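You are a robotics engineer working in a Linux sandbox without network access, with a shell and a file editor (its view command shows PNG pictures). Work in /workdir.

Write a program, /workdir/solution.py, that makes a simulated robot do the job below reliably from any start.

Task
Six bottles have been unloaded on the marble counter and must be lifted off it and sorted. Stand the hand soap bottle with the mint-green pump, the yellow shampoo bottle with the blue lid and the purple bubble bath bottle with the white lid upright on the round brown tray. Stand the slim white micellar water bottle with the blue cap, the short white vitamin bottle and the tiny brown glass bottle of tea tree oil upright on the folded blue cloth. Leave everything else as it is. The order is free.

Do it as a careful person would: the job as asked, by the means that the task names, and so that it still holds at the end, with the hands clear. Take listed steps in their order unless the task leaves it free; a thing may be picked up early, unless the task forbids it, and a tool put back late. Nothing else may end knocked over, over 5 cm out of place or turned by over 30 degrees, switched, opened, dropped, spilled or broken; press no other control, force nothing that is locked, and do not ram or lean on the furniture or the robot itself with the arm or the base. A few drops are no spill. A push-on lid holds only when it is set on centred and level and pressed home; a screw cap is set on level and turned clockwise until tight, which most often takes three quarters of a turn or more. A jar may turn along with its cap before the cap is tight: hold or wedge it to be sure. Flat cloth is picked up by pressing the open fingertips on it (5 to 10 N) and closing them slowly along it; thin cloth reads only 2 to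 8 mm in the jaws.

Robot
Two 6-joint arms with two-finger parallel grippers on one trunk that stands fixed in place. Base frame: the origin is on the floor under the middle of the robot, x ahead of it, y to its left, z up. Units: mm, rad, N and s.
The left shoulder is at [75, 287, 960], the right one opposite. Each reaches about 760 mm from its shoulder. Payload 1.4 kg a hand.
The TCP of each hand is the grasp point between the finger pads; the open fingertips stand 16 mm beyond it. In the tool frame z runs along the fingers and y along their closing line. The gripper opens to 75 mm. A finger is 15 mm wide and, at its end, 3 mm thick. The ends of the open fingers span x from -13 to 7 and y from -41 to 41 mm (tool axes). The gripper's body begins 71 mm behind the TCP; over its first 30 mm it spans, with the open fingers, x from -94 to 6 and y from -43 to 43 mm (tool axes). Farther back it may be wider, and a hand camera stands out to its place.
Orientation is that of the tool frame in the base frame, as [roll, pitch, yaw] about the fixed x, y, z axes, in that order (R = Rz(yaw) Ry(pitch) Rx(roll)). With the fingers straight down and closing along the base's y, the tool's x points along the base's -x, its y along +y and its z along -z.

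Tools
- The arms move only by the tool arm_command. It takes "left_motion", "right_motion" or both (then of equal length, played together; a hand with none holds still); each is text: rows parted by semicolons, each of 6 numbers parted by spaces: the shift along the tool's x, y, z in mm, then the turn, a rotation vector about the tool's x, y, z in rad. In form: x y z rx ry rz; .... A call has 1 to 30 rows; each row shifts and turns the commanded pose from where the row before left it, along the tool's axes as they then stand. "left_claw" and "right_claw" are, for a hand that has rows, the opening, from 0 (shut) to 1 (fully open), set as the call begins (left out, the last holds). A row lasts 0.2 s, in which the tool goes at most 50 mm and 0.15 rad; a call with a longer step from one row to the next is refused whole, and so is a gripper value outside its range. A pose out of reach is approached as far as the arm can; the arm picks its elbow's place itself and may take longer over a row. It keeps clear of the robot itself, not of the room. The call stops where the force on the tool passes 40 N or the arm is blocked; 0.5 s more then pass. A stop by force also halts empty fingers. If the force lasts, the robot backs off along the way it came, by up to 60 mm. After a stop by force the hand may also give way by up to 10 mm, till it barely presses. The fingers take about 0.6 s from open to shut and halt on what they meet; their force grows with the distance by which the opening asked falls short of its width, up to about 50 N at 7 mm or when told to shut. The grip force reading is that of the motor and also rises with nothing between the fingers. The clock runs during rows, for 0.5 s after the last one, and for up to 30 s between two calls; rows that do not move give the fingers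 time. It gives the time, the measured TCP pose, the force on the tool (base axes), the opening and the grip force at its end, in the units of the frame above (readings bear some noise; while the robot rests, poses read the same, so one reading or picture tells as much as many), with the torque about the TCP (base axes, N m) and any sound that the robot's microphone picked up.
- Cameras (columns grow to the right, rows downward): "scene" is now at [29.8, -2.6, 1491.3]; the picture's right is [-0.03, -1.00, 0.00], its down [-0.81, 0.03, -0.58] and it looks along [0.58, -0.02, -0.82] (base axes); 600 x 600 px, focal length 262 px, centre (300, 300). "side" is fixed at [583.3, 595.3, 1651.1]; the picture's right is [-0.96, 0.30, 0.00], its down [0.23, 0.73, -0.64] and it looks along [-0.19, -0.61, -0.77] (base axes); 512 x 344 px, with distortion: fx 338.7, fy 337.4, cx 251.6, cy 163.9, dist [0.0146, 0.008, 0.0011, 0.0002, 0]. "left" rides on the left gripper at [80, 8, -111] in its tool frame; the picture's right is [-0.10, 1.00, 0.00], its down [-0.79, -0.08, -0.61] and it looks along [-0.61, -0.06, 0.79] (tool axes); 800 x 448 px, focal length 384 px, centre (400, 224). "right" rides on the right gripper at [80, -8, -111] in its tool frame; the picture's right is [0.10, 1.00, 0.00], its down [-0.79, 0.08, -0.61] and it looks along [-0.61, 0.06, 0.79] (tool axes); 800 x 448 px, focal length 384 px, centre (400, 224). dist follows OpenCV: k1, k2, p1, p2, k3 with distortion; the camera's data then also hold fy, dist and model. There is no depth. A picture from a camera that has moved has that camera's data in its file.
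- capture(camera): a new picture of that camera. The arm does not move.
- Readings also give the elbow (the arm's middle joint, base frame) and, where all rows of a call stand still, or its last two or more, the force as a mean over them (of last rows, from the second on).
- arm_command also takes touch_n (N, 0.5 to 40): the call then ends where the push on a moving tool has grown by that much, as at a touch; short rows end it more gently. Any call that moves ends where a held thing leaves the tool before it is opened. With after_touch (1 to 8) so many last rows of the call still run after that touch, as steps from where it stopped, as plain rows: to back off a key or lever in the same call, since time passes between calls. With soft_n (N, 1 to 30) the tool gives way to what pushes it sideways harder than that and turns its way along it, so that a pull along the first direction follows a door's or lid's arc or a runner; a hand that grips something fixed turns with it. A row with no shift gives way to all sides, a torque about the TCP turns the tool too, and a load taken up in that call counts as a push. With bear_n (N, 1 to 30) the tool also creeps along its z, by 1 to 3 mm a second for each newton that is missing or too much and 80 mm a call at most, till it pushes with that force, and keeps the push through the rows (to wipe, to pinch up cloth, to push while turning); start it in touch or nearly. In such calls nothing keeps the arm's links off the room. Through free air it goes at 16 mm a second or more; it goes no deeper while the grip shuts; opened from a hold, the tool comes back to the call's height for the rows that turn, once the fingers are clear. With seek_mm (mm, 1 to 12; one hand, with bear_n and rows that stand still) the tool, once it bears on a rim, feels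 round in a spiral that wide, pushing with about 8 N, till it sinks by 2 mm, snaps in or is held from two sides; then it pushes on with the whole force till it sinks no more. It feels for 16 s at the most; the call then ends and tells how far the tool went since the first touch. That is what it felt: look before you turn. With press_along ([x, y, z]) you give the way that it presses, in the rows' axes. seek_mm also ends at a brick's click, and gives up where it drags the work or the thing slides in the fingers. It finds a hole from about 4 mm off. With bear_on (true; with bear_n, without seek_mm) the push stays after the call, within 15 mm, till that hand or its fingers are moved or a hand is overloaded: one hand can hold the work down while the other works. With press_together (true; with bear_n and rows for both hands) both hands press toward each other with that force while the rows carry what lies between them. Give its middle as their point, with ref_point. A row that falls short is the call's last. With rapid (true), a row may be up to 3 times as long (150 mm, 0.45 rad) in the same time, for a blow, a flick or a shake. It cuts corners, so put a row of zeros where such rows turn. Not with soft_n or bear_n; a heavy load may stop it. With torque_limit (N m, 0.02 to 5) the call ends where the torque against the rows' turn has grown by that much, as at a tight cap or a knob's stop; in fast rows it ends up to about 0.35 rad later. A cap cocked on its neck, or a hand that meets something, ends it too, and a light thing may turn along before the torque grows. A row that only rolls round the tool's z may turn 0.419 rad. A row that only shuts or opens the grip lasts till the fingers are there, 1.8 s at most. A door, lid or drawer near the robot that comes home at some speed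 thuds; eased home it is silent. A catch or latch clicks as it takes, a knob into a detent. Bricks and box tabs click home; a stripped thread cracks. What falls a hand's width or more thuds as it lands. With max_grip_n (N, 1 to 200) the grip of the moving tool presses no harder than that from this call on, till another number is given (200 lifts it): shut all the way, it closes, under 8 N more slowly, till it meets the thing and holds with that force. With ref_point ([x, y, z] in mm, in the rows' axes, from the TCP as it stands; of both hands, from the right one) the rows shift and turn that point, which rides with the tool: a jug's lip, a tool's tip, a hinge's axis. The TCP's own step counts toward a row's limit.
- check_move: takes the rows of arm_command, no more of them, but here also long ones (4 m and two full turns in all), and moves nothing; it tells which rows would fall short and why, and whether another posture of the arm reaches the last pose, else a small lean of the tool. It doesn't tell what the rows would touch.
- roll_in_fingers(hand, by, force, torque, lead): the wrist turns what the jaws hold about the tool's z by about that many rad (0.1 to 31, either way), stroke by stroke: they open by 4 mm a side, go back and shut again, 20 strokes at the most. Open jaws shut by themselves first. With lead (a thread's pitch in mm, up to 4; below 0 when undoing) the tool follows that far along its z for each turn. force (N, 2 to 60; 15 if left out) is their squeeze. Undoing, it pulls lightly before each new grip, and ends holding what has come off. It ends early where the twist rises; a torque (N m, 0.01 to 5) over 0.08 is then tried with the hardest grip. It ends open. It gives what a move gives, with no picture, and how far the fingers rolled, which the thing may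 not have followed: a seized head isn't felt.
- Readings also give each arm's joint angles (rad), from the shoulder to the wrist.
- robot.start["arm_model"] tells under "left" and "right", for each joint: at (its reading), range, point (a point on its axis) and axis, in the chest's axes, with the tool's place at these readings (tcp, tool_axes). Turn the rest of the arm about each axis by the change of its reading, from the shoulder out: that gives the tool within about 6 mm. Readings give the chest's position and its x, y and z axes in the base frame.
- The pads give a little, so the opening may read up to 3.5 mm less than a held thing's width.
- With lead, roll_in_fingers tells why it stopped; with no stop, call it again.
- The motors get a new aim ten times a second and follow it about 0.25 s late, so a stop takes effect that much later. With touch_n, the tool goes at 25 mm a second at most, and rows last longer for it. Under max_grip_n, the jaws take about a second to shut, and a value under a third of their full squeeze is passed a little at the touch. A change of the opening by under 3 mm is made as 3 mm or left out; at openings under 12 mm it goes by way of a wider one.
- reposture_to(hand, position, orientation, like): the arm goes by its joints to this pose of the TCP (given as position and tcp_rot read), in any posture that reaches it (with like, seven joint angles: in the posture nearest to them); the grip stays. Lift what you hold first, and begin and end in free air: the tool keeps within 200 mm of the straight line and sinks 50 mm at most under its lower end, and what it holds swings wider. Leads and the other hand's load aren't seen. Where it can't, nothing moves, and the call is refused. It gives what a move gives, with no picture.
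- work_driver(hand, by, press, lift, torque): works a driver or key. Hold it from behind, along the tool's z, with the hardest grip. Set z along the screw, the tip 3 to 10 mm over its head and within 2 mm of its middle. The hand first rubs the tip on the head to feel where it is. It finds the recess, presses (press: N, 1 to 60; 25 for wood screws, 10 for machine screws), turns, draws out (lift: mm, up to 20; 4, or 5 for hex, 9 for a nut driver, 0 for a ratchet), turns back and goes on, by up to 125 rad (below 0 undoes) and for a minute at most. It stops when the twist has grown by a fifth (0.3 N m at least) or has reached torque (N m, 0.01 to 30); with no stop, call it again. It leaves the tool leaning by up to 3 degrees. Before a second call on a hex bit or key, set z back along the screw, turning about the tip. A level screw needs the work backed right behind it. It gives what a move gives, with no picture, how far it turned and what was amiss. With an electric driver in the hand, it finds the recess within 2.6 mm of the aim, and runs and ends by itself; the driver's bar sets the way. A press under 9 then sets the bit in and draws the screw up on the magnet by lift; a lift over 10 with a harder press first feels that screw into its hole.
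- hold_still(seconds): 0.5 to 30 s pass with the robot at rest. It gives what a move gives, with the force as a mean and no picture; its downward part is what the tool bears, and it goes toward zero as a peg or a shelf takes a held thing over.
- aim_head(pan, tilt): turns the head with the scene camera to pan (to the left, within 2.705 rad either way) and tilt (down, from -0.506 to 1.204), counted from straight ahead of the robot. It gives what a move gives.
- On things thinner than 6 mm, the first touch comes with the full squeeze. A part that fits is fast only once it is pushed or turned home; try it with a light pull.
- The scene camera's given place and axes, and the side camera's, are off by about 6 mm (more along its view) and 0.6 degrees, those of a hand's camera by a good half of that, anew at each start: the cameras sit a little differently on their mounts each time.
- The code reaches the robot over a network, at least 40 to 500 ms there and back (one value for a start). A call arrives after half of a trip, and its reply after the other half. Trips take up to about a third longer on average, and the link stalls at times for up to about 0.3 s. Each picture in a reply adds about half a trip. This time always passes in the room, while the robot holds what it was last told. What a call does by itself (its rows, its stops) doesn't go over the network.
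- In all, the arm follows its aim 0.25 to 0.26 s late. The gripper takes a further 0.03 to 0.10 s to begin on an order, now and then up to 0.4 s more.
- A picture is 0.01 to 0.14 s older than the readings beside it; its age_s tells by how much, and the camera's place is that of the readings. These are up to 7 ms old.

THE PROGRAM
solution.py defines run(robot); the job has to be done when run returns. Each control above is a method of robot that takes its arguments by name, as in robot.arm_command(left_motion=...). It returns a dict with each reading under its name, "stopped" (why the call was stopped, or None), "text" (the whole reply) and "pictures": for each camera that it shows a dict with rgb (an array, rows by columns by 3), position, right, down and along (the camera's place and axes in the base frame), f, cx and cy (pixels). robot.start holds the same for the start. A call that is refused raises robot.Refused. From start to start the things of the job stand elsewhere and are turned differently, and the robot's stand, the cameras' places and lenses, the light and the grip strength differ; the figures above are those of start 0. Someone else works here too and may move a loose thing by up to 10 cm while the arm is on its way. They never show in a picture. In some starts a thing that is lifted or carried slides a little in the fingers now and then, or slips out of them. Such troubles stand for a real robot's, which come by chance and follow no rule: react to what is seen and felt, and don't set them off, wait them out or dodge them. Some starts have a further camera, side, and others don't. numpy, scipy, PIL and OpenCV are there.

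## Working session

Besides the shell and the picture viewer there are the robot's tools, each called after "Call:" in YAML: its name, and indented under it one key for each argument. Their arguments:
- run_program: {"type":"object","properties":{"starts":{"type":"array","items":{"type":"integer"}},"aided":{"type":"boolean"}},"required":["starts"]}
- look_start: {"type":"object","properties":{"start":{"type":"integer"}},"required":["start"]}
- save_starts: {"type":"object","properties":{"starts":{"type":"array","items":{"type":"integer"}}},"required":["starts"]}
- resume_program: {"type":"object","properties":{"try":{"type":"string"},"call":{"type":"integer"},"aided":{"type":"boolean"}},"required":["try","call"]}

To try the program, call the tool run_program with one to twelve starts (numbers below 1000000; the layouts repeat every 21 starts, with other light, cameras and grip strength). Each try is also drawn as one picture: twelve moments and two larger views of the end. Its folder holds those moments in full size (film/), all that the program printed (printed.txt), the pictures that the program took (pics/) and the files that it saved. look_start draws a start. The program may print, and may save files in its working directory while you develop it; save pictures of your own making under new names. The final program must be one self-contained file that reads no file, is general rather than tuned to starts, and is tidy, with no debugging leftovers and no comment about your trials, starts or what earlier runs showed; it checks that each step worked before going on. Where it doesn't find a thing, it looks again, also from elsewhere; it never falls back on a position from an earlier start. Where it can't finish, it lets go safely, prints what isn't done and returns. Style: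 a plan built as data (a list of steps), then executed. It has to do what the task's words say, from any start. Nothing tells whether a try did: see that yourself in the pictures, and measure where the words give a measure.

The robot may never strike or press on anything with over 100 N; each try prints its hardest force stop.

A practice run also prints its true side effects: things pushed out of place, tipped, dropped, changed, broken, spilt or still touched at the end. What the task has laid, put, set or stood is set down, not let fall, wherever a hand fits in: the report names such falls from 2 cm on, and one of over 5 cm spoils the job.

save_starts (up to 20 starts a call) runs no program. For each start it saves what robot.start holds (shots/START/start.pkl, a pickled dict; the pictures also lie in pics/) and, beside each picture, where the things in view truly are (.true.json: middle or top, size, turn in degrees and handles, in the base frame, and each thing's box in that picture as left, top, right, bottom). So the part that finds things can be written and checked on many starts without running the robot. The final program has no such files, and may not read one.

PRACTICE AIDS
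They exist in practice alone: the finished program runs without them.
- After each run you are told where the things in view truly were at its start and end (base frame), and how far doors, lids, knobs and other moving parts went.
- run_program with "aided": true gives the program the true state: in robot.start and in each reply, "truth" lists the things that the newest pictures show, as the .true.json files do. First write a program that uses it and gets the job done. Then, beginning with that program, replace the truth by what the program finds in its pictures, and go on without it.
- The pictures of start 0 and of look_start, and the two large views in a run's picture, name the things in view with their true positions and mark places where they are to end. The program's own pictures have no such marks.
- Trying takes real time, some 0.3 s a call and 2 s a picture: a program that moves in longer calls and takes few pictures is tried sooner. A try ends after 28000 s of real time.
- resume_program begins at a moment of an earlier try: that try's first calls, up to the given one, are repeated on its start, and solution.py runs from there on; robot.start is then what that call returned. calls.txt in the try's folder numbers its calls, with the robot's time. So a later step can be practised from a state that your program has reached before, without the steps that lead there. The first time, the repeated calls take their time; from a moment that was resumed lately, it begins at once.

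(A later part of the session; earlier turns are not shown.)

View /workdir/v/a.png

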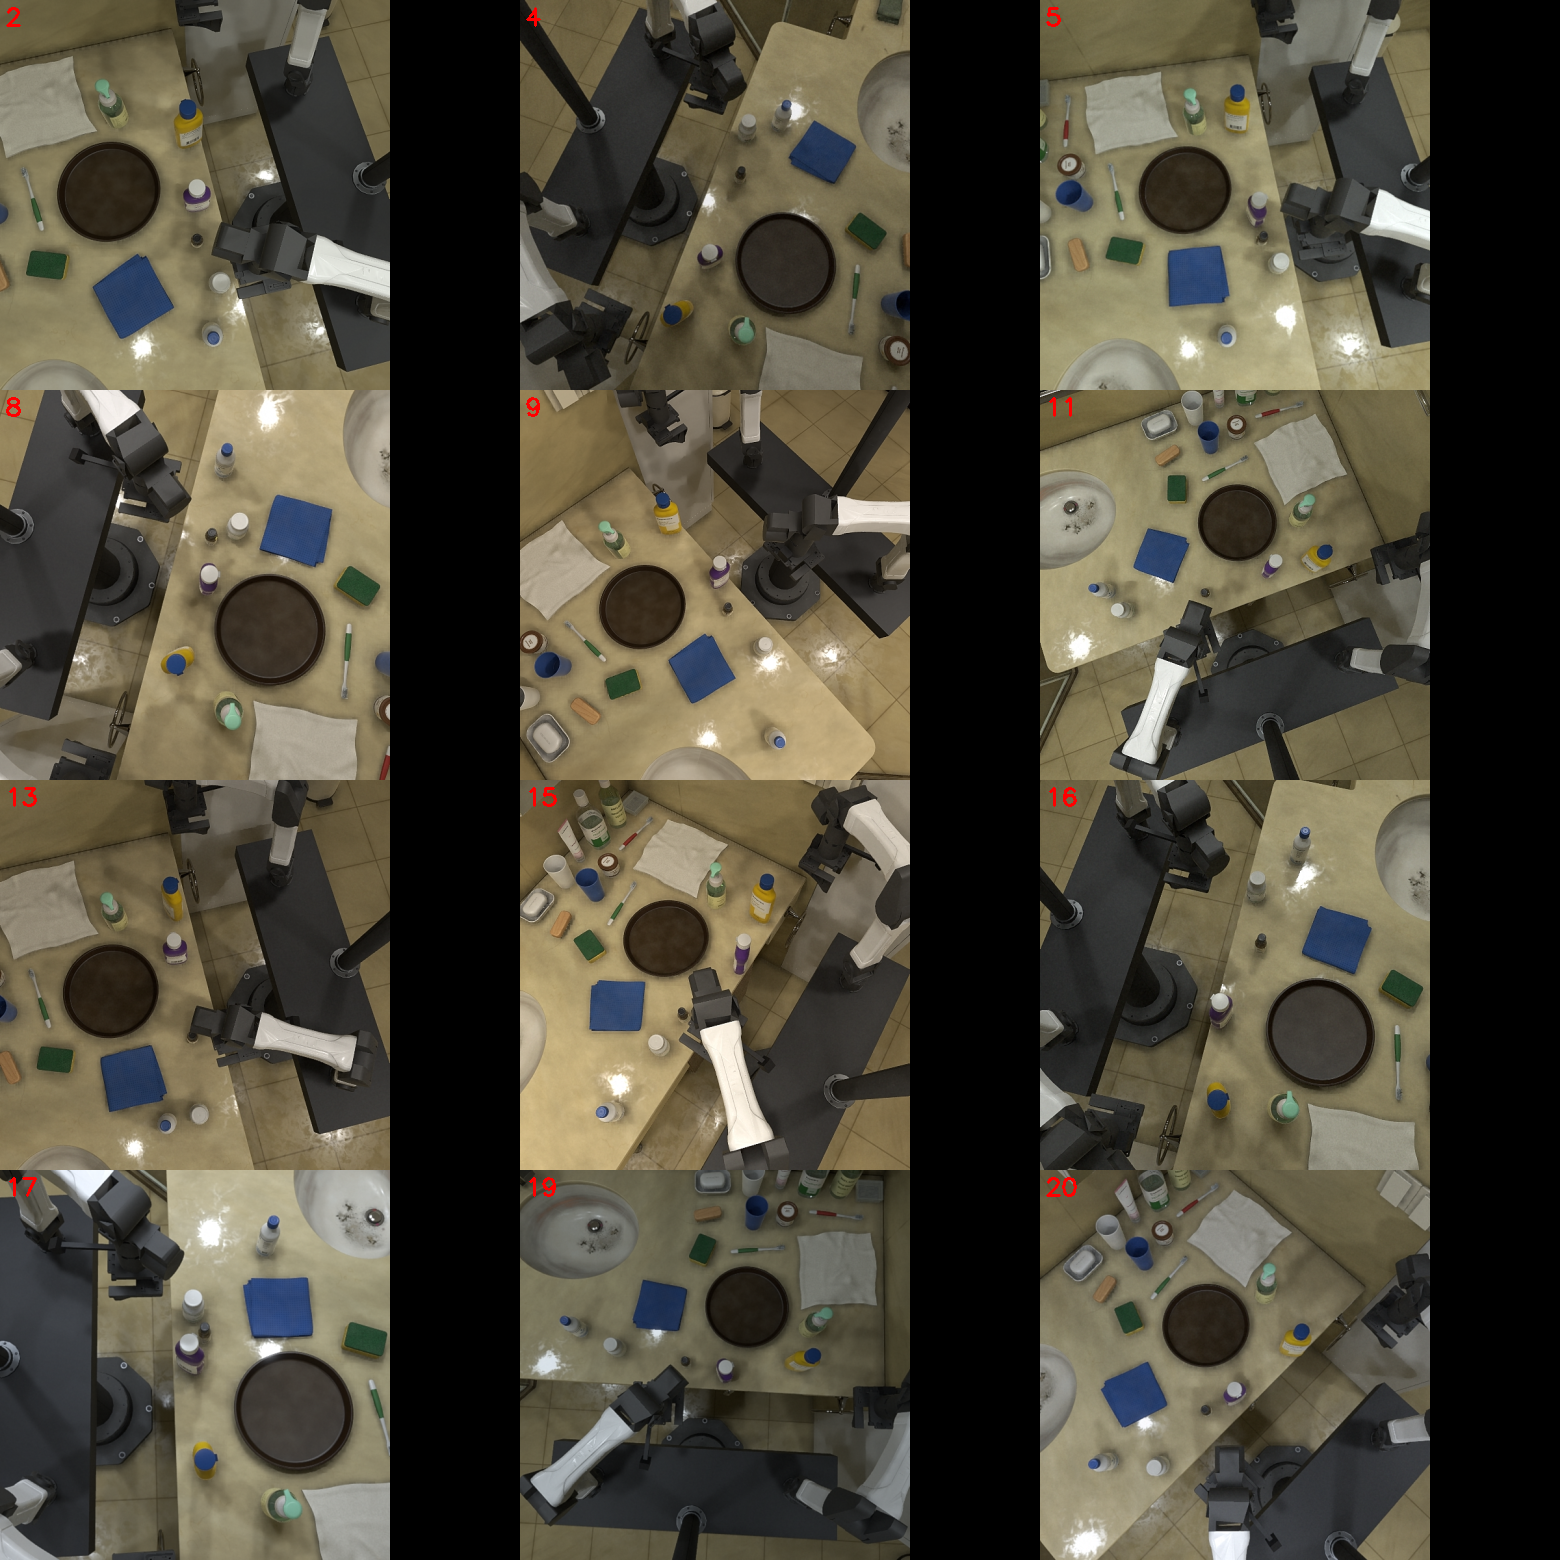

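View /workdir/v/b.png

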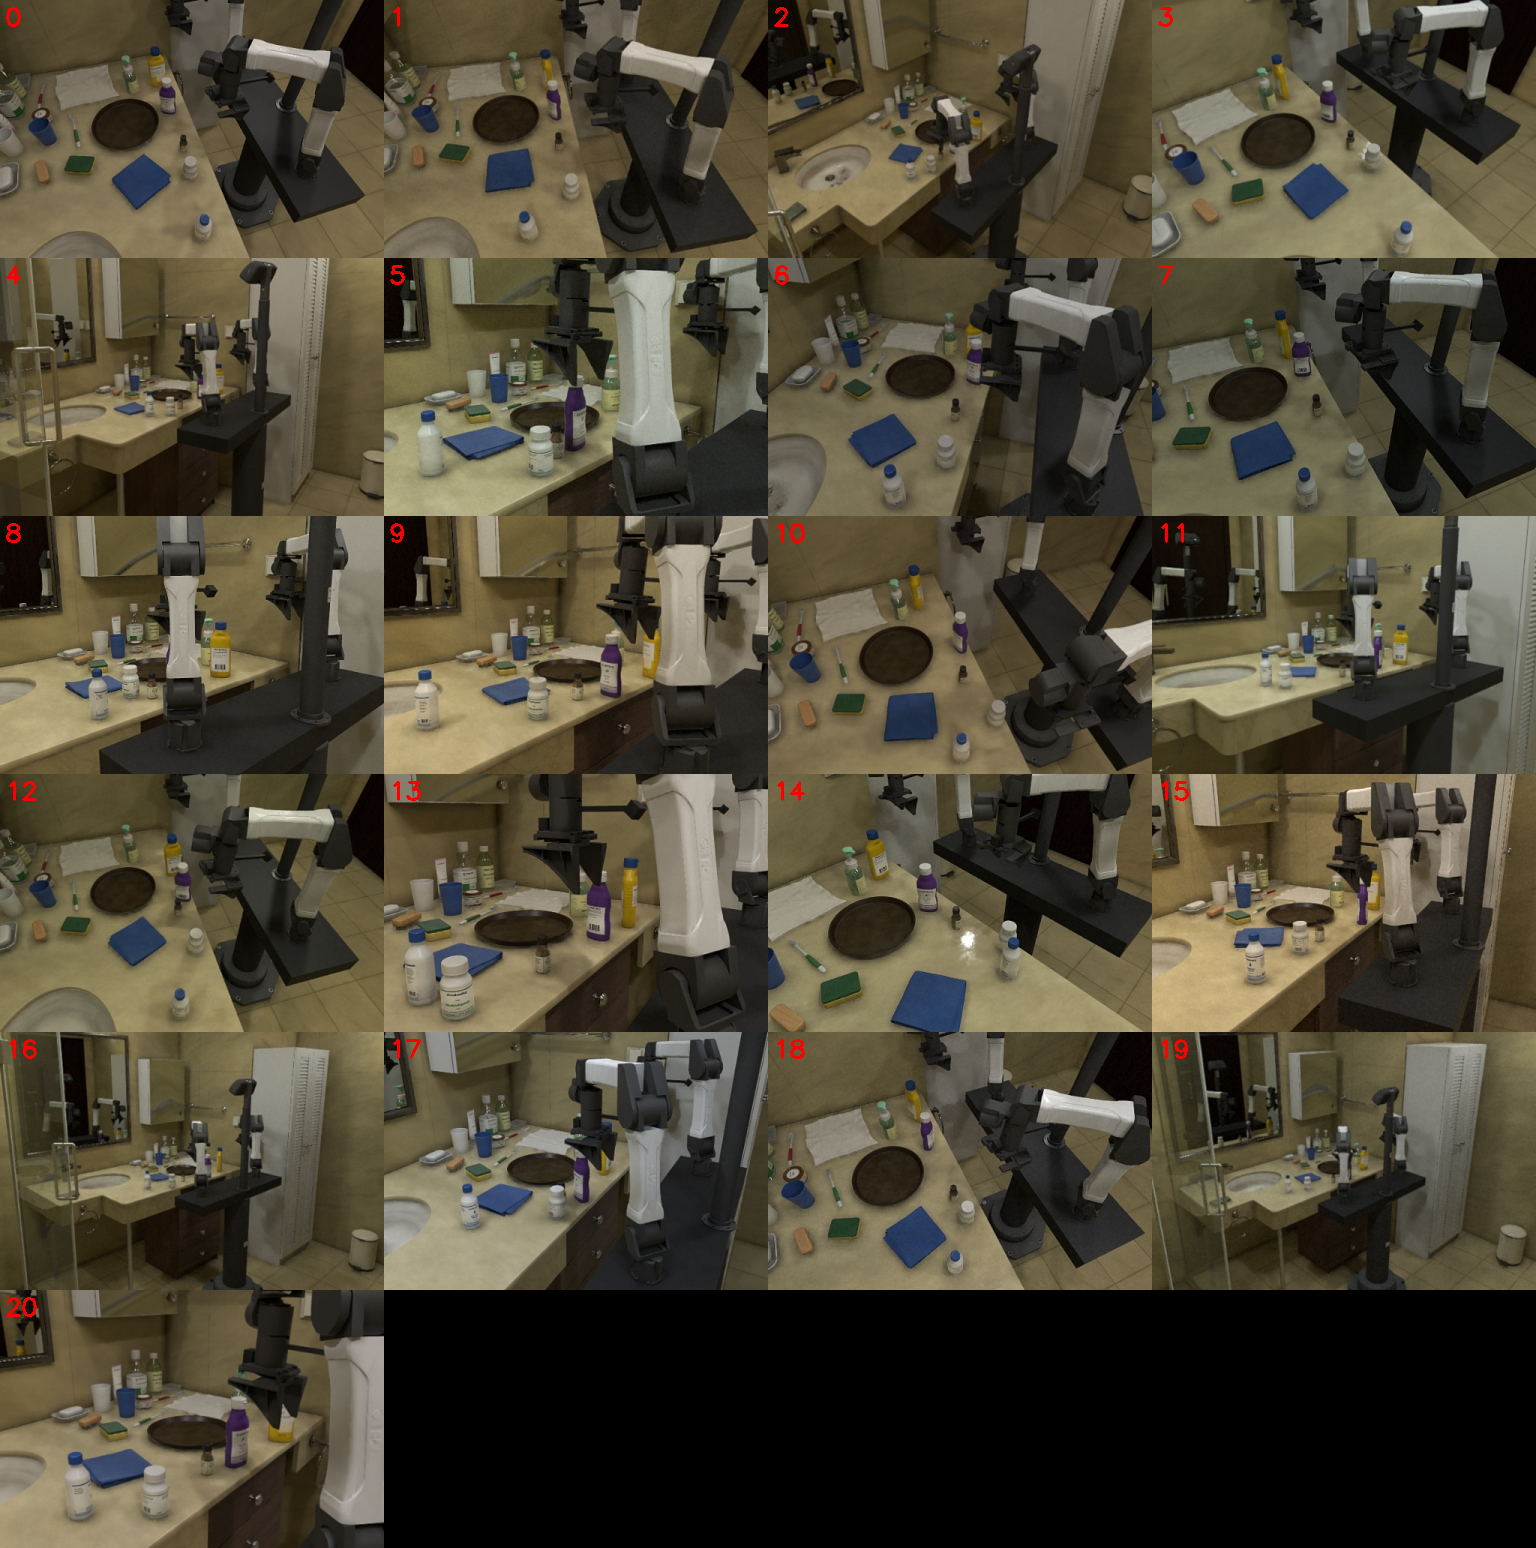

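View /workdir/v/c.png

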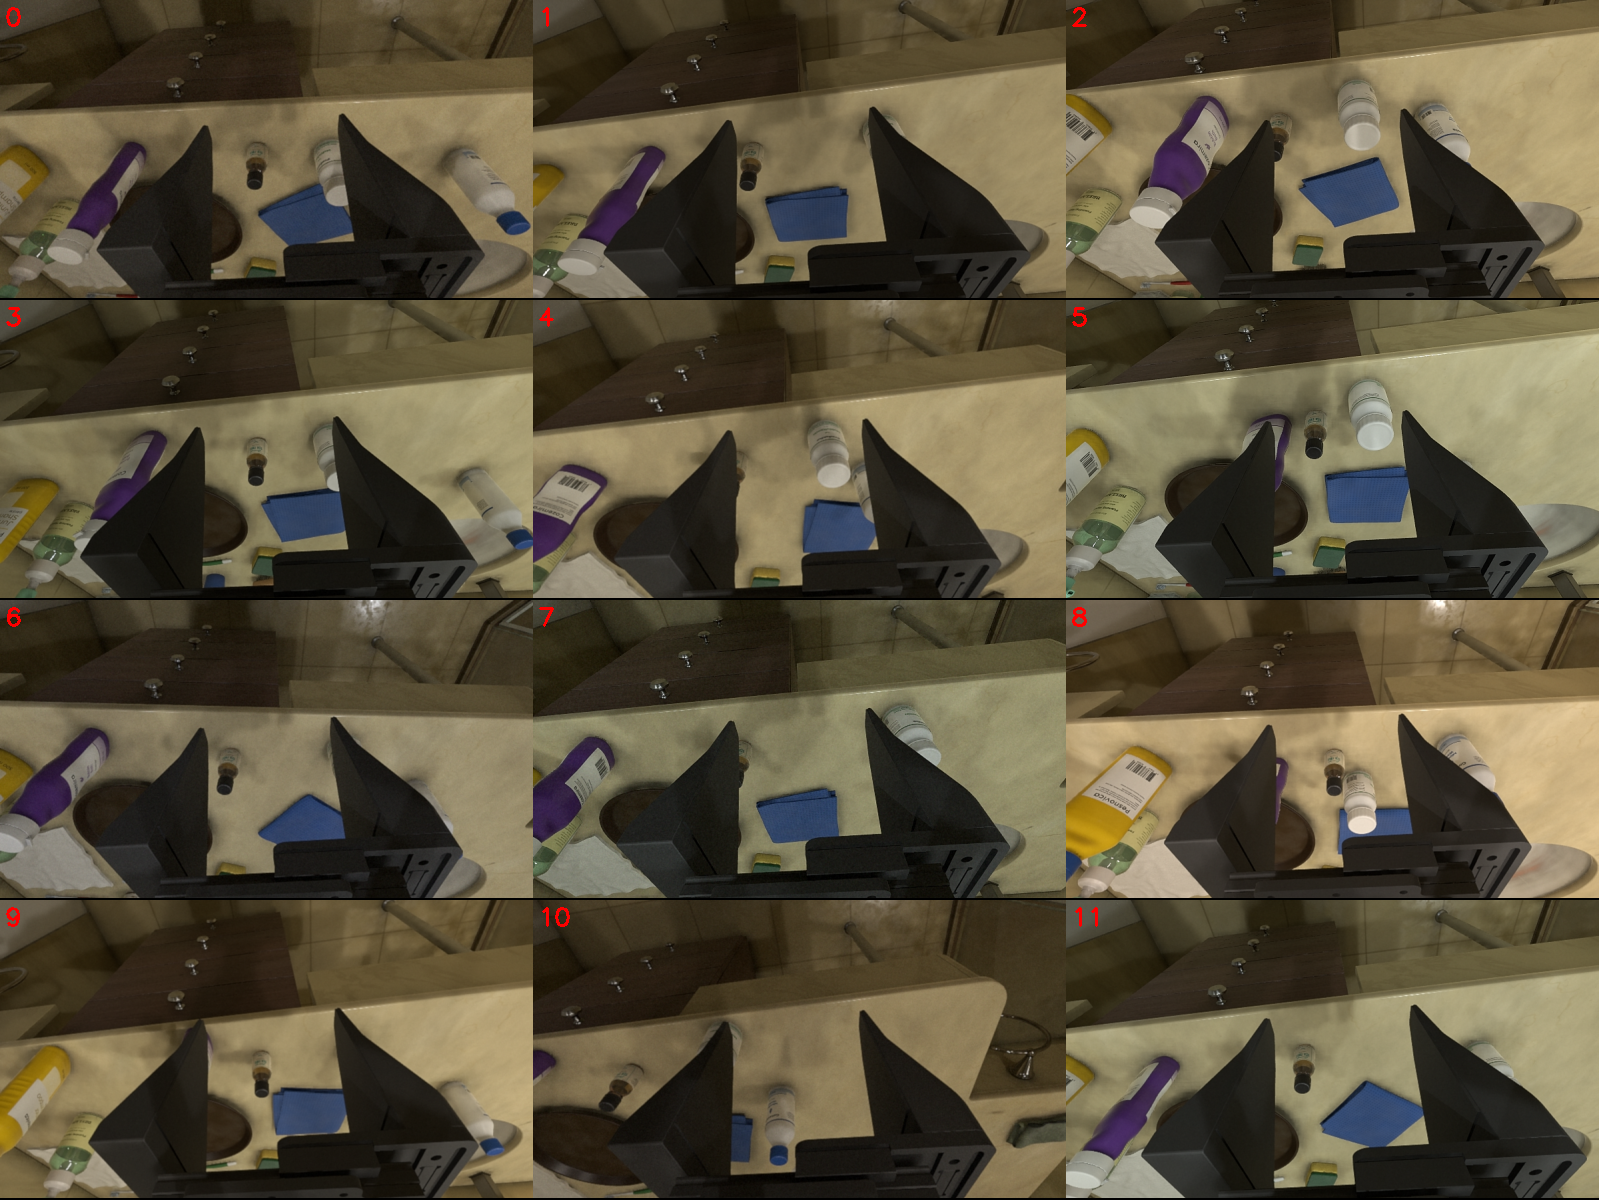

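```bash
cd /workdir; cat > kin.py <<'E'
import pickle,numpy as np
from scipy.spatial.transform import Rotation as Rot
np.set_printoptions(precision=3,suppress=True,linewidth=160)
def fk(m,q):
    R=np.eye(3);t=np.zeros(3);pts=[]
    for i in range(7):
        a=np.array(m['axis'][i]);p=np.array(m['point'][i])
        pts.append(R@p+t)
        if not a.any(): continue
        Ri=Rot.from_rotvec(a/np.linalg.norm(a)*(q[i]-m['at'][i])).as_matrix()
        t=R@(p-Ri@p)+t;R=R@Ri
    return R@np.array(m['tcp'])+t,R@np.array(m['tool_axes']).T,np.array(pts)
if __name__=='__main__':
  for s in (0,2,3):
    d=pickle.load(open(f'shots/{s}/start.pkl','rb'))
    for h in ('left','right'):
        m=d['arm_model'][h]
        p,R,pts=fk(m,[0,0,0,np.pi/2,0,np.pi/2,0])
        print(s,h,p);print(R);print(pts)
E
python3 kin.py | head -60
cat > solution.py <<'E'
import numpy as np, pickle, time
from scipy.spatial.transform import Rotation as Rot
np.set_printoptions(precision=3,suppress=True,linewidth=160)
def toolR(az,th):
    return Rot.from_euler('z',az).as_matrix()@Rot.from_euler('y',-th).as_matrix()@np.diag([-1.,1,-1])
LOG=[]
def pose(r,h): return np.array(r[h+'_position']),Rot.from_euler('xyz',r[h+'_tcp_rot']).as_matrix()
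def run(robot):
    print([a for a in dir(robot) if not a.startswith('_')])
    cmd={h:pose(robot.start,h) for h in ('left','right')}
    def go(h,p,R,step=30,**kw):
        p0,R0=cmd[h]; p=np.array(p,float)
        rv=Rot.from_matrix(R0.T@R).as_rotvec()
        n=int(max(1,np.ceil(np.linalg.norm(p-p0)/step),np.ceil(np.linalg.norm(rv)/.1)))
        rows=[]
        for i in range(n):
            Ri=R0@Rot.from_rotvec(rv*i/n).as_matrix()
            rows.append(' '.join('%.4f'%v for v in [*(Ri.T@(p-p0)/n),*(rv/n)]))
        t=time.time()
        r=robot.arm_command(**{h+'_motion':';'.join(rows)},**kw)
        cmd[h]=(p,R)
        pm,Rm=pose(r,h)
        print(h,'cmd',p,'err',pm-p,np.degrees(Rot.from_matrix(Rm@R.T).as_rotvec()),r['stopped'],list(r.get('pictures',{})),'F',r[h+'_contact_force'],'q',r[h+'_joint angles'],'t',r['time'],round(time.time()-t,2))
        LOG.append(r)
        return r
    def cap(c):
        t=time.time(); r=robot.capture(camera=c); LOG.append(r); print('cap',c,list(r),round(time.time()-t,2)); return r
    base={'left':np.array([60,300.]),'right':np.array([60,-300.])}
    def rad(h,az,r,z,th,**kw):
        az=np.radians(az)
        return go(h,[*(base[h]+r*np.array([np.cos(az),np.sin(az)])),z],toolR(az,np.radians(th)),**kw)
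    r=go('left',cmd['left'][0],cmd['left'][1]); print(r['text'])
    go('left',cmd['left'][0]+[0,0,30],cmd['left'][1])
    rad('left',-20,330,1080,20); r=cap('left'); print(r['text'])
    rad('left',-20,330,1080,20)
    rad('left',-20,332,1080,20)
    rad('left',-20,334,1080,20)
    rad('left',-20,336,1080,20)
    rad('left',-20,336,1078,20)
    rad('left',-20,336,1076,20)
    rad('left',-20,336,1074,20)
    rad('left',-20,330,1000,45); cap('left')
    rad('left',-19,330,900,58); cap('left'); cap('side')
    rad('left',-34,370,880,58); cap('left'); cap('scene')
    rad('left',-34,330,1000,45)
    rad('left',11,330,1000,45)
    rad('left',11,330,920,58); cap('left')
    rad('left',11,330,1020,45)
    rad('left',-16,560,1000,58); cap('left'); cap('side')
    rad('left',-16,620,960,58); cap('left')
    rad('left',-16,560,1020,58)
    rad('left',40,330,1050,45); cap('scene')
    rad('right',0,260,1060,20); cap('right')
    rad('right',-8,290,1000,60); cap('right')
    rad('right',20,310,970,70); cap('right'); cap('side')
    rad('right',20,310,1080,60)
    rad('right',10,450,1080,60); cap('right')
    rad('right',10,450,980,70); cap('right')
    rad('right',10,450,1080,60)
    pickle.dump(LOG,open('log.pkl','wb'))
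E
```

```text
0 left [565.287 300.023 280.014]
[[-0.  0.  1.]
 [-0.  1.  0.]
 [-1. -0.  0.]]
[[ 60.    300.    -40.9  ]
 [ 79.99  299.961   0.   ]
 [ 79.99  299.961   0.   ]
 [ 79.946 300.003 263.989]
 [325.015 299.985 324.017]
 [399.026 299.999 363.443]
 [434.316 299.929 324.004]]
0 right [ 565.19  -299.998  280.051]
[[ 0. -0.  1.]
 [ 0.  1.  0.]
 [-1.  0.  0.]]
[[  60.    -300.     -40.9  ]
 [  80.025 -299.929    0.   ]
 [  80.025 -299.929    0.   ]
 [  80.001 -299.952  264.02 ]
 [ 324.96  -299.989  323.963]
 [ 398.91  -299.985  363.522]
 [ 434.264 -299.988  324.   ]]
2 left [565.255 300.051 280.02 ]
[[ 0. -0.  1.]
 [-0.  1. -0.]
 [-1. -0.  0.]]
[[ 60.    300.    -40.9  ]
 [ 79.953 299.96   -0.   ]
 [ 79.953 299.96   -0.   ]
 [ 79.944 299.969 264.019]
 [324.975 299.971 323.989]
 [398.927 299.967 363.491]
 [434.276 300.011 323.993]]
2 right [ 565.339 -300.032  280.052]
[[ 0.  0.  1.]
 [ 0.  1. -0.]
 [-1.  0.  0.]]
[[  60.    -300.     -40.9  ]
 [  79.972 -299.943    0.   ]
 [  79.972 -299.943    0.   ]
 [  80.04  -299.959  264.035]
 [ 324.999 -300.012  324.021]
 [ 399.028 -300.037  363.509]
 [ 434.302 -300.006  323.969]]
3 left [565.297 299.942 279.946]
[[-0. -0.  1.]
 [ 0.  1.  0.]
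 [-1.  0. -0.]]
[[ 60.    300.    -40.9  ]
 [ 80.008 299.965   0.   ]
 [ 80.008 299.965   0.   ]
 [ 80.022 299.982 263.984]
 [325.024 299.934 323.97 ]
 [398.988 300.034 363.466]
 [434.333 300.002 323.899]]
3 right [ 565.31  -300.047  279.882]
[[-0.  0.  1.]
 [-0.  1. -0.]
 [-1. -0. -0.]]
[[  60.    -300.     -40.9  ]
```

Call:
run_program:
  starts: [0]
  aided: true

```text
start 0: the program ran to its end; ended at 43 s after 45 calls; force stops 0; side effects: none; picture: runs/003_start0/film.png
truly, at the start (base frame, mm): hand soap bottle middle [570.0, -350.0, 867.0], turned -90.0 degrees; round tray top [630.0, -140.0, 804.0], turned -90.0 degrees; junior shampoo bottle middle [439.0, -358.0, 897.0], turned -172.0 degrees; bubble bath bottle middle [436.0, -165.0, 888.0], turned 151.0 degrees; oil dropper bottle middle [430.0, 50.0, 840.0], turned -90.0 degrees; folded cleaning cloth middle [613.0, 137.0, 810.0], turned -63.0 degrees; pill bottle middle [439.0, 168.0, 848.0], turned -32.0 degrees; micellar water bottle middle [464.0, 378.0, 866.0], turned 175.0 degrees; junior shampoo bottle flip lid middle [439.0, -358.0, 1000.0], turned to -0.0 degrees (shut 0.0, open 150.0); lid middle [430.0, 50.0, 874.0], turned -90.0 degrees; lid middle [439.0, 168.0, 890.0], turned -32.0 degrees; basin downlight switch middle [440.0, -598.0, 1200.0], turned to 5.0 degrees (shut -5.0, open 5.0); bubble bath bottle flip lid middle [436.0, -165.0, 980.0], turned to -0.0 degrees (shut 0.0, open 150.0); soap pump middle [569.0, -348.0, 976.0], slid to -0.0 (shut 0.0, open 12.0); pump collar middle [570.0, -350.0, 879.0], turned -90.0 degrees; right towel ring middle [298.0, -490.0, 657.0], turned to 0.0 degrees (shut 0.0, open 90.0)
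truly, at the end (base frame, mm): hand soap bottle middle [570.0, -350.0, 867.0], turned -90.0 degrees; round tray top [630.0, -140.0, 804.0], turned -90.0 degrees; junior shampoo bottle middle [439.0, -358.0, 897.0], turned -172.0 degrees; bubble bath bottle middle [436.0, -165.0, 888.0], turned 151.0 degrees; oil dropper bottle middle [430.0, 50.0, 840.0], turned -90.0 degrees; folded cleaning cloth middle [613.0, 137.0, 810.0], turned -63.0 degrees; pill bottle middle [439.0, 168.0, 848.0], turned -32.0 degrees; micellar water bottle middle [464.0, 378.0, 866.0], turned 175.0 degrees; bubble bath bottle flip lid middle [436.0, -165.0, 980.0], turned to -0.0 degrees (shut 0.0, open 150.0); junior shampoo bottle flip lid middle [439.0, -358.0, 1000.0], turned to -0.0 degrees (shut 0.0, open 150.0); soap pump middle [569.0, -348.0, 976.0], slid to -0.0 (shut 0.0, open 12.0); pump collar middle [570.0, -350.0, 879.0], turned -90.0 degrees; lid middle [464.0, 378.0, 927.0], turned 175.0 degrees; round tray middle [630.0, -140.0, 812.0], turned -90.0 degrees; lid middle [430.0, 50.0, 874.0], turned -90.0 degrees; lid middle [439.0, 168.0, 890.0], turned -32.0 degrees
truly, parts that move: junior shampoo bottle flip lid turns from 0 (shut) to 150 (open) degrees: -0 at the start, -0 to -0 on the way, -0 at the end; basin downlight switch turns from -5 (shut) to 5 (open) degrees: 5 at the start, 5 to 5 on the way, 5 at the end; bubble bath bottle flip lid turns from 0 (shut) to 150 (open) degrees: -0 at the start, -0 to -0 on the way, -0 at the end; soap pump slides from 0 (shut) to 12 (open) mm: -0 at the start, -0 to -0 on the way, -0 at the end; right towel ring turns from 0 (shut) to 90 (open) degrees: 0 at the start, 0 to 0 on the way, 0 at the end; top drawer unit drawer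 slides from 0 (shut) to 333 (open) mm: 0 at the start, 0 to 0 on the way, 0 at the end; room lights switch turns from -5 (shut) to 5 (open) degrees: 5 at the start, 5 to 5 on the way, 5 at the end
.3] q [0.278, 0.428, 0.0, 1.607, 0.099, 1.574, 0.007] t 23.2 1.61
cap left ['stopped', 'text', 'taken', 'truth', 'pictures'] 0.73
cap side ['stopped', 'text', 'taken', 'truth', 'pictures'] 0.59
left cmd [655.982 129.105 960.   ] err [ -2.782   2.095 -20.6  ] [-0.275  0.213  0.383] None [] F [-9.7, 2.9, -0.4] q [0.278, 0.703, 0.0, 1.337, 0.091, 1.573, 0.007] t 24.6 0.93
cap left ['stopped', 'text', 'taken', 'truth', 'pictures'] 0.89
left cmd [ 598.307  145.643 1020.   ] err [  4.493  -0.343 -22.2  ] [-0.472 -0.506  0.381] None [] F [3.0, -0.6, -0.7] q [0.278, 0.442, 0.0, 1.518, 0.159, 1.573, 0.007] t 25.9 0.84
left cmd [ 312.795  512.12  1050.   ] err [ -1.295   0.58  -26.9  ] [ 0.133 -0.383  0.167] None [] F [-2.6, -3.1, -3.3] q [-0.703, -0.318, 0.0, 2.08, 0.588, 1.569, 0.0] t 29.7 2.33
cap scene ['stopped', 'text', 'taken', 'truth', 'pictures'] 0.93
right cmd [ 320. -300. 1060.] err [-2.6 -0.8 -3.1] [0.192 1.207 0.274] None [] F [-1.4, -1.1, -2.8] q [-0.005, -0.145, 0.0, 1.644, 1.314, 1.566, -0.009] t 31.9 1.15
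cap right ['stopped', 'text', 'taken', 'truth', 'pictures'] 0.7
right cmd [ 347.178 -340.36  1000.   ] err [-0.078  1.16   1.7  ] [-0.148  0.32   0.363] None [] F [3.0, 0.7, 1.7] q [-0.136, -0.689, 0.0, 2.51, 0.279, 1.571, -0.003] t 34.1 1.18
cap right ['stopped', 'text', 'taken', 'truth', 'pictures'] 0.84
right cmd [ 351.305 -193.974  970.   ] err [-1.205 -2.326  4.5  ] [ 0.257 -0.107 -0.316] None [] F [-0.9, -2.2, 3.4] q [0.34, -0.681, 0.0, 2.763, -0.168, 1.566, 0.002] t 36.1 1.06
cap right ['stopped', 'text', 'taken', 'truth', 'pictures'] 0.88
cap side ['stopped', 'text', 'taken', 'truth', 'pictures'] 0.55
right cmd [ 351.305 -193.974 1080.   ] err [-0.605 -0.126 -3.   ] [-0.066  0.049 -0.049] None [] F [-2.5, -1.9, -4.5] q [0.351, -0.572, 0.0, 2.168, 0.501, 1.576, 0.002] t 37.7 0.83
right cmd [ 503.163 -221.858 1080.   ] err [-3.263  2.958 -1.3  ] [-0.208  0.556  0.628] None [] F [-6.3, -0.2, -4.0] q [0.183, -0.035, 0.0, 1.787, 0.353, 1.571, -0.003] t 39.5 1.05
cap right ['stopped', 'text', 'taken', 'truth', 'pictures'] 0.73
right cmd [ 503.163 -221.858  980.   ] err [ 0.537 -0.042  6.2  ] [ 0.062 -0.412  0.143] None [] F [1.0, 0.7, 2.7] q [0.173, -0.019, 0.0, 2.306, -0.374, 1.566, -0.002] t 41.0 0.91
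cap right ['stopped', 'text', 'taken', 'truth', 'pictures'] 0.84
right cmd [ 503.163 -221.858 1080.   ] err [-1.063 -1.842  1.3  ] [-0.032 -0.402  0.111] None [] F [-5.9, -1.0, -6.0] q [0.171, -0.038, 0.0, 1.794, 0.332, 1.567, -0.003] t 42.5 0.88
```

```bash
cd /workdir; ls runs/003_start0 runs/003_start0/*/ ; cat runs/003_start0/printed.txt | cut -c1-220; head -20 runs/003_start0/calls.txt | cut -c1-200; ls
```

```text
runs/003_start0:
calls.txt
film
film.png
log.pkl
pics
printed.txt
solution.py

runs/003_start0/film/:
00_0s.png
01_6s.png
02_12s.png
03_14s.png
04_19s.png
05_25s.png
06_25s.png
07_30s.png
08_30s.png
09_36s.png
10_42s.png
11_43s.png

runs/003_start0/pics/:
000_left.json
000_left.png
000_right.json
000_right.png
000_scene.json
000_scene.png
000_side.json
000_side.png
004_left.json
004_left.png
014_left.json
014_left.png
017_left.json
017_left.png
018_side.json
018_side.png
020_left.json
020_left.png
021_scene.json
021_scene.png
026_left.json
026_left.png
029_left.json
029_left.png
030_side.json
030_side.png
033_left.json
033_left.png
037_scene.json
037_scene.png
039_right.json
039_right.png
041_right.json
041_right.png
044_right.json
044_right.png
045_side.json
045_side.png
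048_right.json
048_right.png
050_right.json
050_right.png
['Refused', 'start']
left cmd [ 257.9   92.3 1024.2] err [ 0.1  0.1 -0.1] [0. 0. 0.] None [] F [-0.4, 0.1, -0.2] q [0.712, 0.19, 0.0, 1.44, 1.508, 1.576, 0.709] t 0.8 0.59
time: 0.8
left_position: [258.0, 92.4, 1024.1]
left_tcp_rot: [3.14, 0.005, 3.138]
left_contact_force: [-0.4, 0.1, -0.2]
left_mean force: [0.03, 0.09, 0.47]
left_ft_torque: [-0.02, -0.01, 0.0]
left_opening: 74.9
left_grasp_force: 0.1
left_joint angles: [0.712, 0.19, 0.0, 1.44, 1.508, 1.576, 0.709]
left_elbow: [112.9, 254.0, 1219.0]
right_position: [257.3, -466.1, 1019.6]
right_tcp_rot: [-3.129, 0.0, 3.14]
right_contact_force: [-0.6, -0.3, 0.2]
right_mean force: [0.09, 0.25, -0.4]
right_ft_torque: [-0.01, -0.01, -0.01]
right_opening: 74.9
right_grasp_force: 0.1
right_joint angles: [-0.597, 0.084, 0.0, 1.581, 1.471, 1.581, -0.595]
right_elbow: [95.0, -324.1, 1222.7]
left joints allow a turn about the tool's z of: [2.967, -1.222]
chest position: [0.1, 0.1, 960.0]
chest axes: [[1.0, 0.0, 0.0], [0.0, 1.0, 0.0], [0.0, 0.0, 1.0]]
head pan, tilt: [-0.033, 0.953]
left cmd [ 257.9   92.3 1054.2] err [ -0.6   0.6 -24.9] [0. 0. 0.] None [] F [-2.4, 2.2, -2.1] q [0.712, 0.192, 0.0, 1.417, 1.529, 1.576, 0.709] t 1.6 0.48
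left cmd [ 370.099  187.133 1080.   ] err [ -3.099   0.267 -29.8  ] [0.755 1.193 0.19 ] None [] F [-2.7, -0.1, -3.3] q [0.354, 0.113, 0.0, 1.417, 1.288, 1.578, 0.007] t 3.1 0.86
cap left ['stopped', 'text', 'taken', 'truth', 'pictures'] 0.8
taken
left cmd [ 370.099  187.133 1080.   ] err [ -3.099   0.467 -29.7  ] [0.755 1.193 0.19 ] None [] F [0.4, -1.0, -1.8] q [0.354, 0.113, 0.0, 1.417, 1.288, 1.58, 0.007] t 4.0 0.43
left cmd [ 371.978  186.449 1080.   ] err [ -3.878   0.751 -27.5  ] [0.618 0.816 0.191] None [] F [-1.3, 0.0, -2.4] q [0.354, 0.113, 0.0, 1.41, 1.286, 1.58, 0.007] t 4.8 0.48
left cmd [ 373.857  185.765 1080.   ] err [ -3.557   1.035 -24.4  ] [0.422 0.278 0.193] None [] F [-5.2, 1.2, -4.1] q [0.354, 0.113, 0.0, 1.398, 1.288, 1.58, 0.005] t 5.6 0.41
left cmd [ 375.737  185.081 1080.   ] err [ -3.137   1.519 -23.5  ] [ 0.425 -0.028  0.233] None [] F [-3.7, 0.9, -3.3] q [0.353, 0.119, 0.0, 1.388, 1.288, 1.58, 0.003] t 6.4 0.71
left cmd [ 375.737  185.081 1078.   ] err [ -2.437   0.919 -21.2  ] [ 0.346 -0.244  0.234] None [] F [0.6, -0.9, 2.8] q [0.353, 0.119, 0.0, 1.388, 1.283, 1.58, 0.005] t 7.2 0.42
left cmd [ 375.737  185.081 1076.   ] err [ -1.337   0.519 -20.3  ] [ 0.237 -0.387  0.214] None [] F [1.1, -0.7, 2.2] q [0.353, 0.119, 0.0, 1.393, 1.276, 1.578, 0.003] t 7.9 0.4
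left cmd [ 375.737  185.081 1074.   ] err [ -1.137   0.619 -22.3  ] [ 0.234 -0.081  0.174] None [] F [-2.0, -0.7, 1.4] q [0.351, 0.119, 0.0, 1.41, 1.264, 1.578, 0.003] t 8.7 0.43
left cmd [ 370.099  187.133 1000.   ] err [ -0.199  -1.033 -23.8  ] [0.044 0.313 0.135] None [] F [3.3, -2.7, 3.0] q [0.353, -0.298, 0.0, 2.246, 0.412, 1.573, 0.005] t 10.3 0.87
cap left ['stopped', 'text', 'taken', 'truth', 'pictures'] 0.77
left cmd [372.021 192.563 900.   ] err [  0.079  -2.263 -22.   ] [-0.358 -0.526 -0.042] None [] F [-1.0, -0.5, 3.8] q [0.34, -0.19, 0.0, 2.786, -0.476, 1.576, 0.005] t 11.9 0.94
cap left ['stopped', 'text', 'taken', 'truth', 'pictures'] 0.91
cap side ['stopped', 'text', 'taken', 'truth', 'pictures'] 0.53
left cmd [366.744  93.099 880.   ] err [ -4.244   2.501 -25.8  ] [0.141 0.408 0.217] None [] F [-2.6, 3.4, 2.5] q [0.597, 0.063, 0.0, 2.684, -0.611, 1.576, 0.005] t 13.5 0.92
cap left ['stopped', 'text', 'taken', 'truth', 'pictures'] 0.79
cap scene ['stopped', 'text', 'taken', 'truth', 'pictures'] 0.71
left cmd [ 333.582  115.466 1000.   ] err [  0.318   1.634 -28.2  ] [-0.012  0.243 -0.041] None [] F [-3.9, 0.7, -3.7] q [0.586, -0.3, 0.0, 2.265, 0.393, 1.564, -0.003] t 15.4 1.0
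left cmd [ 383.937  362.967 1000.   ] err [ -3.137  -2.067 -26.5  ] [ 0.032  0.613 -0.164] None [] F [-3.5, -1.7, -2.2] q [-0.185, -0.307, 0.0, 2.26, 0.414, 1.574, 0.0] t 17.8 1.36
left cmd [383.937 362.967 920.   ] err [  0.763  -1.067 -20.1  ] [ 0.061 -0.38  -0.214] None [] F [2.2, 0.3, 1.0] q [-0.188, -0.281, 0.0, 2.73, -0.326, 1.571, 0.0] t 18.9 0.75
cap left ['stopped', 'text', 'taken', 'truth', 'pictures'] 1.07
left cmd [ 383.937  362.967 1020.   ] err [ -1.537  -0.467 -24.4  ] [-0.081 -0.343 -0.169] None [] F [-2.6, -0.5, -2.1] q [-0.194, -0.323, 0.0, 2.19, 0.482, 1.567, 0.0] t 20.4 0.87
left cmd [ 598.307  145.643 1000.   ] err [ -4.507   2.557 -21.3  ] [-0.171  0.362  0.48 ] None [] F [-7.2, 2.3, -1.3] q [0.278, 0.428, 0.0, 1.607, 0.099, 1.574, 0.007] t 23.2 1.61
cap left ['stopped', 'text', 'taken', 'truth', 'pictures'] 0.73
cap side ['stopped', 'text', 'taken', 'truth', 'pictures'] 0.59
left cmd [655.982 129.105 960.   ] err [ -2.782   2.095 -20.6  ] [-0.275  0.213  0.383] None [] F [-9.7, 2.9, -0.4] q [0.278, 0.703, 0.0, 1.337, 0.091, 1.573, 0.007] t 24.6 0.93
cap left ['stopped', 'text', 'taken', 'truth', 'pictures'] 0.89
left cmd [ 598.307  145.643 1020.   ] err [  4.493  -0.343 -22.2  ] [-0.472 -0.506  0.381] None [] F [3.0, -0.6, -0.7] q [0.278, 0.442, 0.0, 1.518, 0.159, 1.573, 0.007] t 25.9 0.84
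left cmd [ 312.795  512.12  1050.   ] err [ -1.295   0.58  -26.9  ] [ 0.133 -0.383  0.167] None [] F [-2.6, -3.1, -3.3] q [-0.703, -0.318, 0.0, 2.08, 0.588, 1.569, 0.0] t 29.7 2.33
cap scene ['stopped', 'text', 'taken', 'truth', 'pictures'] 0.93
right cmd [ 320. -300. 1060.] err [-2.6 -0.8 -3.1] [0.192 1.207 0.274] None [] F [-1.4, -1.1, -2.8] q [-0.005, -0.145, 0.0, 1.644, 1.314, 1.566, -0.009] t 31.9 1.15
cap right ['stopped', 'text', 'taken', 'truth', 'pictures'] 0.7
right cmd [ 347.178 -340.36  1000.   ] err [-0.078  1.16   1.7  ] [-0.148  0.32   0.363] None [] F [3.0, 0.7, 1.7] q [-0.136, -0.689, 0.0, 2.51, 0.279, 1.571, -0.003] t 34.1 1.18
cap right ['stopped', 'text', 'taken', 'truth', 'pictures'] 0.84
right cmd [ 351.305 -193.974  970.   ] err [-1.205 -2.326  4.5  ] [ 0.257 -0.107 -0.316] None [] F [-0.9, -2.2, 3.4] q [0.34, -0.681, 0.0, 2.763, -0.168, 1.566, 0.002] t 36.1 1.06
cap right ['stopped', 'text', 'taken', 'truth', 'pictures'] 0.88
cap side ['stopped', 'text', 'taken', 'truth', 'pictures'] 0.55
right cmd [ 351.305 -193.974 1080.   ] err [-0.605 -0.126 -3.   ] [-0.066  0.049 -0.049] None [] F [-2.5, -1.9, -4.5] q [0.351, -0.572, 0.0, 2.168, 0.501, 1.576, 0.002] t 37.7 0.83
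right cmd [ 503.163 -221.858 1080.   ] err [-3.263  2.958 -1.3  ] [-0.208  0.556  0.628] None [] F [-6.3, -0.2, -4.0] q [0.183, -0.035, 0.0, 1.787, 0.353, 1.571, -0.003] t 39.5 1.05
cap right ['stopped', 'text', 'taken', 'truth', 'pictures'] 0.73
right cmd [ 503.163 -221.858  980.   ] err [ 0.537 -0.042  6.2  ] [ 0.062 -0.412  0.143] None [] F [1.0, 0.7, 2.7] q [0.173, -0.019, 0.0, 2.306, -0.374, 1.566, -0.002] t 41.0 0.91
cap right ['stopped', 'text', 'taken', 'truth', 'pictures'] 0.84
right cmd [ 503.163 -221.858 1080.   ] err [-1.063 -1.842  1.3  ] [-0.032 -0.402  0.111] None [] F [-5.9, -1.0, -6.0] q [0.171, -0.038, 0.0, 1.794, 0.332, 1.567, -0.003] t 42.5 0.88
1 0.8 s arm_command
2 1.6 s arm_command
3 3.1 s arm_command
4 3.2 s capture
5 4.0 s arm_command
6 4.8 s arm_command
7 5.6 s arm_command
8 6.4 s arm_command
9 7.2 s arm_command
10 7.9 s arm_command
11 8.7 s arm_command
12 10.3 s arm_command
13 10.4 s capture
14 11.9 s arm_command
15 12.0 s capture
16 12.1 s capture
17 13.5 s arm_command
18 13.6 s capture
19 13.7 s capture
20 15.4 s arm_command
kin.py
pics
runs
shots
solution.py
start0
tab.py
v
```

View /workdir/runs/003_start0/film.png

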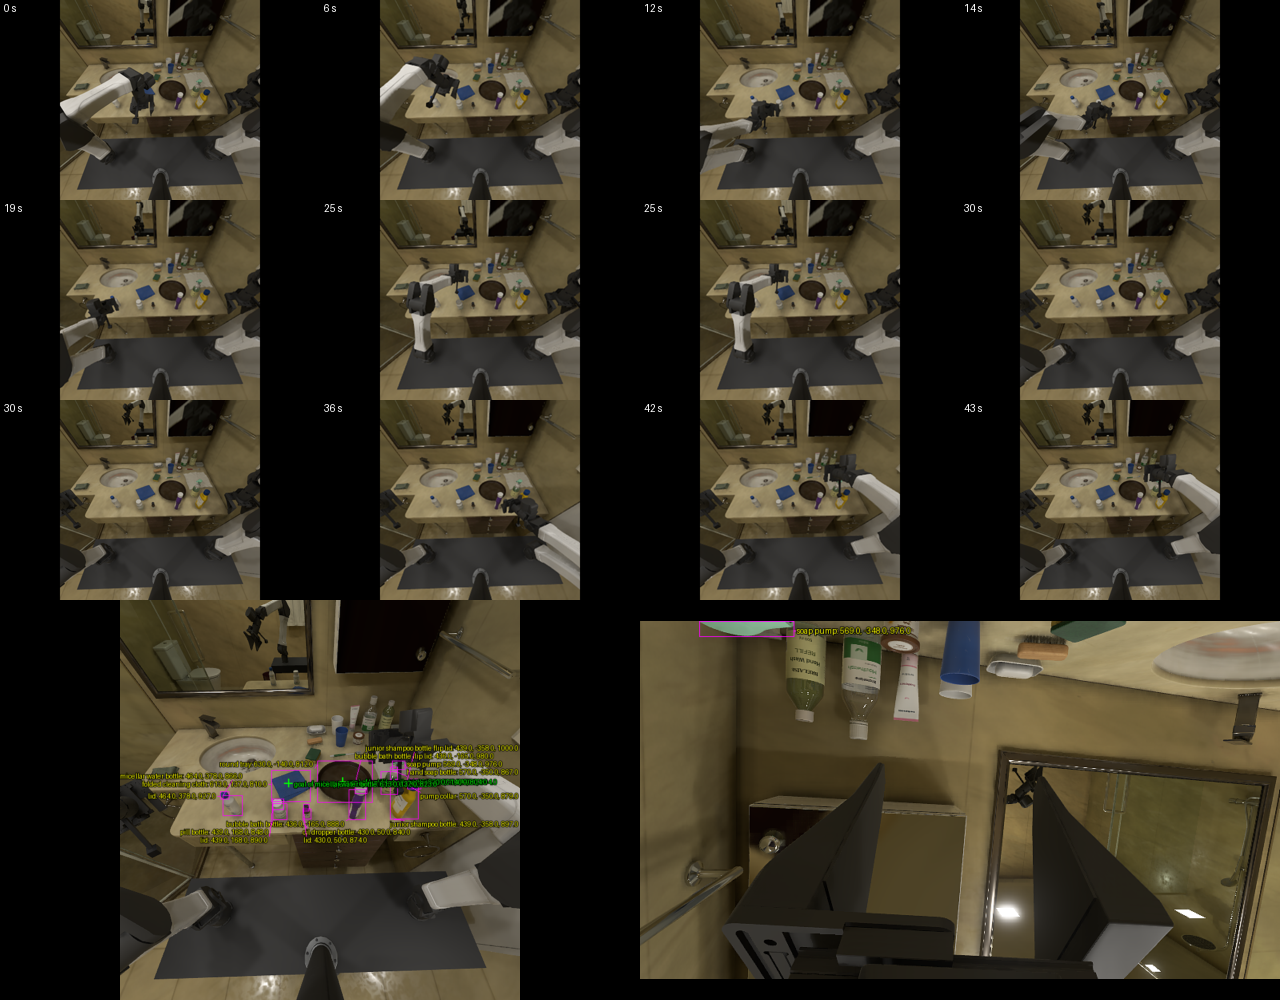

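```bash
cd /workdir; cat > sheet.py <<'E'
import cv2,numpy as np,sys,os
def sheet(files,out,cols=2,w=800,h=448,flip=True):
    o=[]
    for f in files:
        im=cv2.imread(f) if isinstance(f,str) else f
        if flip and im.shape[1]==800: im=im[::-1,::-1].copy()
        k=min(w/im.shape[1],h/im.shape[0]); im=cv2.resize(im,None,fx=k,fy=k,interpolation=cv2.INTER_AREA if k<1 else cv2.INTER_CUBIC)
        c=np.zeros((h,w,3),np.uint8); c[:im.shape[0],:im.shape[1]]=im[:h,:w]
        if isinstance(f,str): cv2.putText(c,'/'.join(f.split('/')[-3::2])[:-4],(5,18),0,.55,(0,0,255),2)
        o.append(c)
    while len(o)%cols:o.append(o[0]*0)
    cv2.imwrite(out,np.vstack([np.hstack(o[i:i+cols]) for i in range(0,len(o),cols)]))
if __name__=='__main__':
    out=sys.argv[1];cols=int(sys.argv[2]);w=1600//cols
    sheet(sys.argv[3:],out,cols,w,int(w*.56))
E
P=runs/003_start0/pics; python3 sheet.py v/a.png 2 $P/004_left.png $P/014_left.png $P/017_left.png $P/020_left.png $P/026_left.png $P/033_left.png; python3 sheet.py v/b.png 2 $P/039_right.png $P/041_right.png $P/044_right.png $P/048_right.png $P/050_right.png $P/018_side.png
```

```text
(no output)
```

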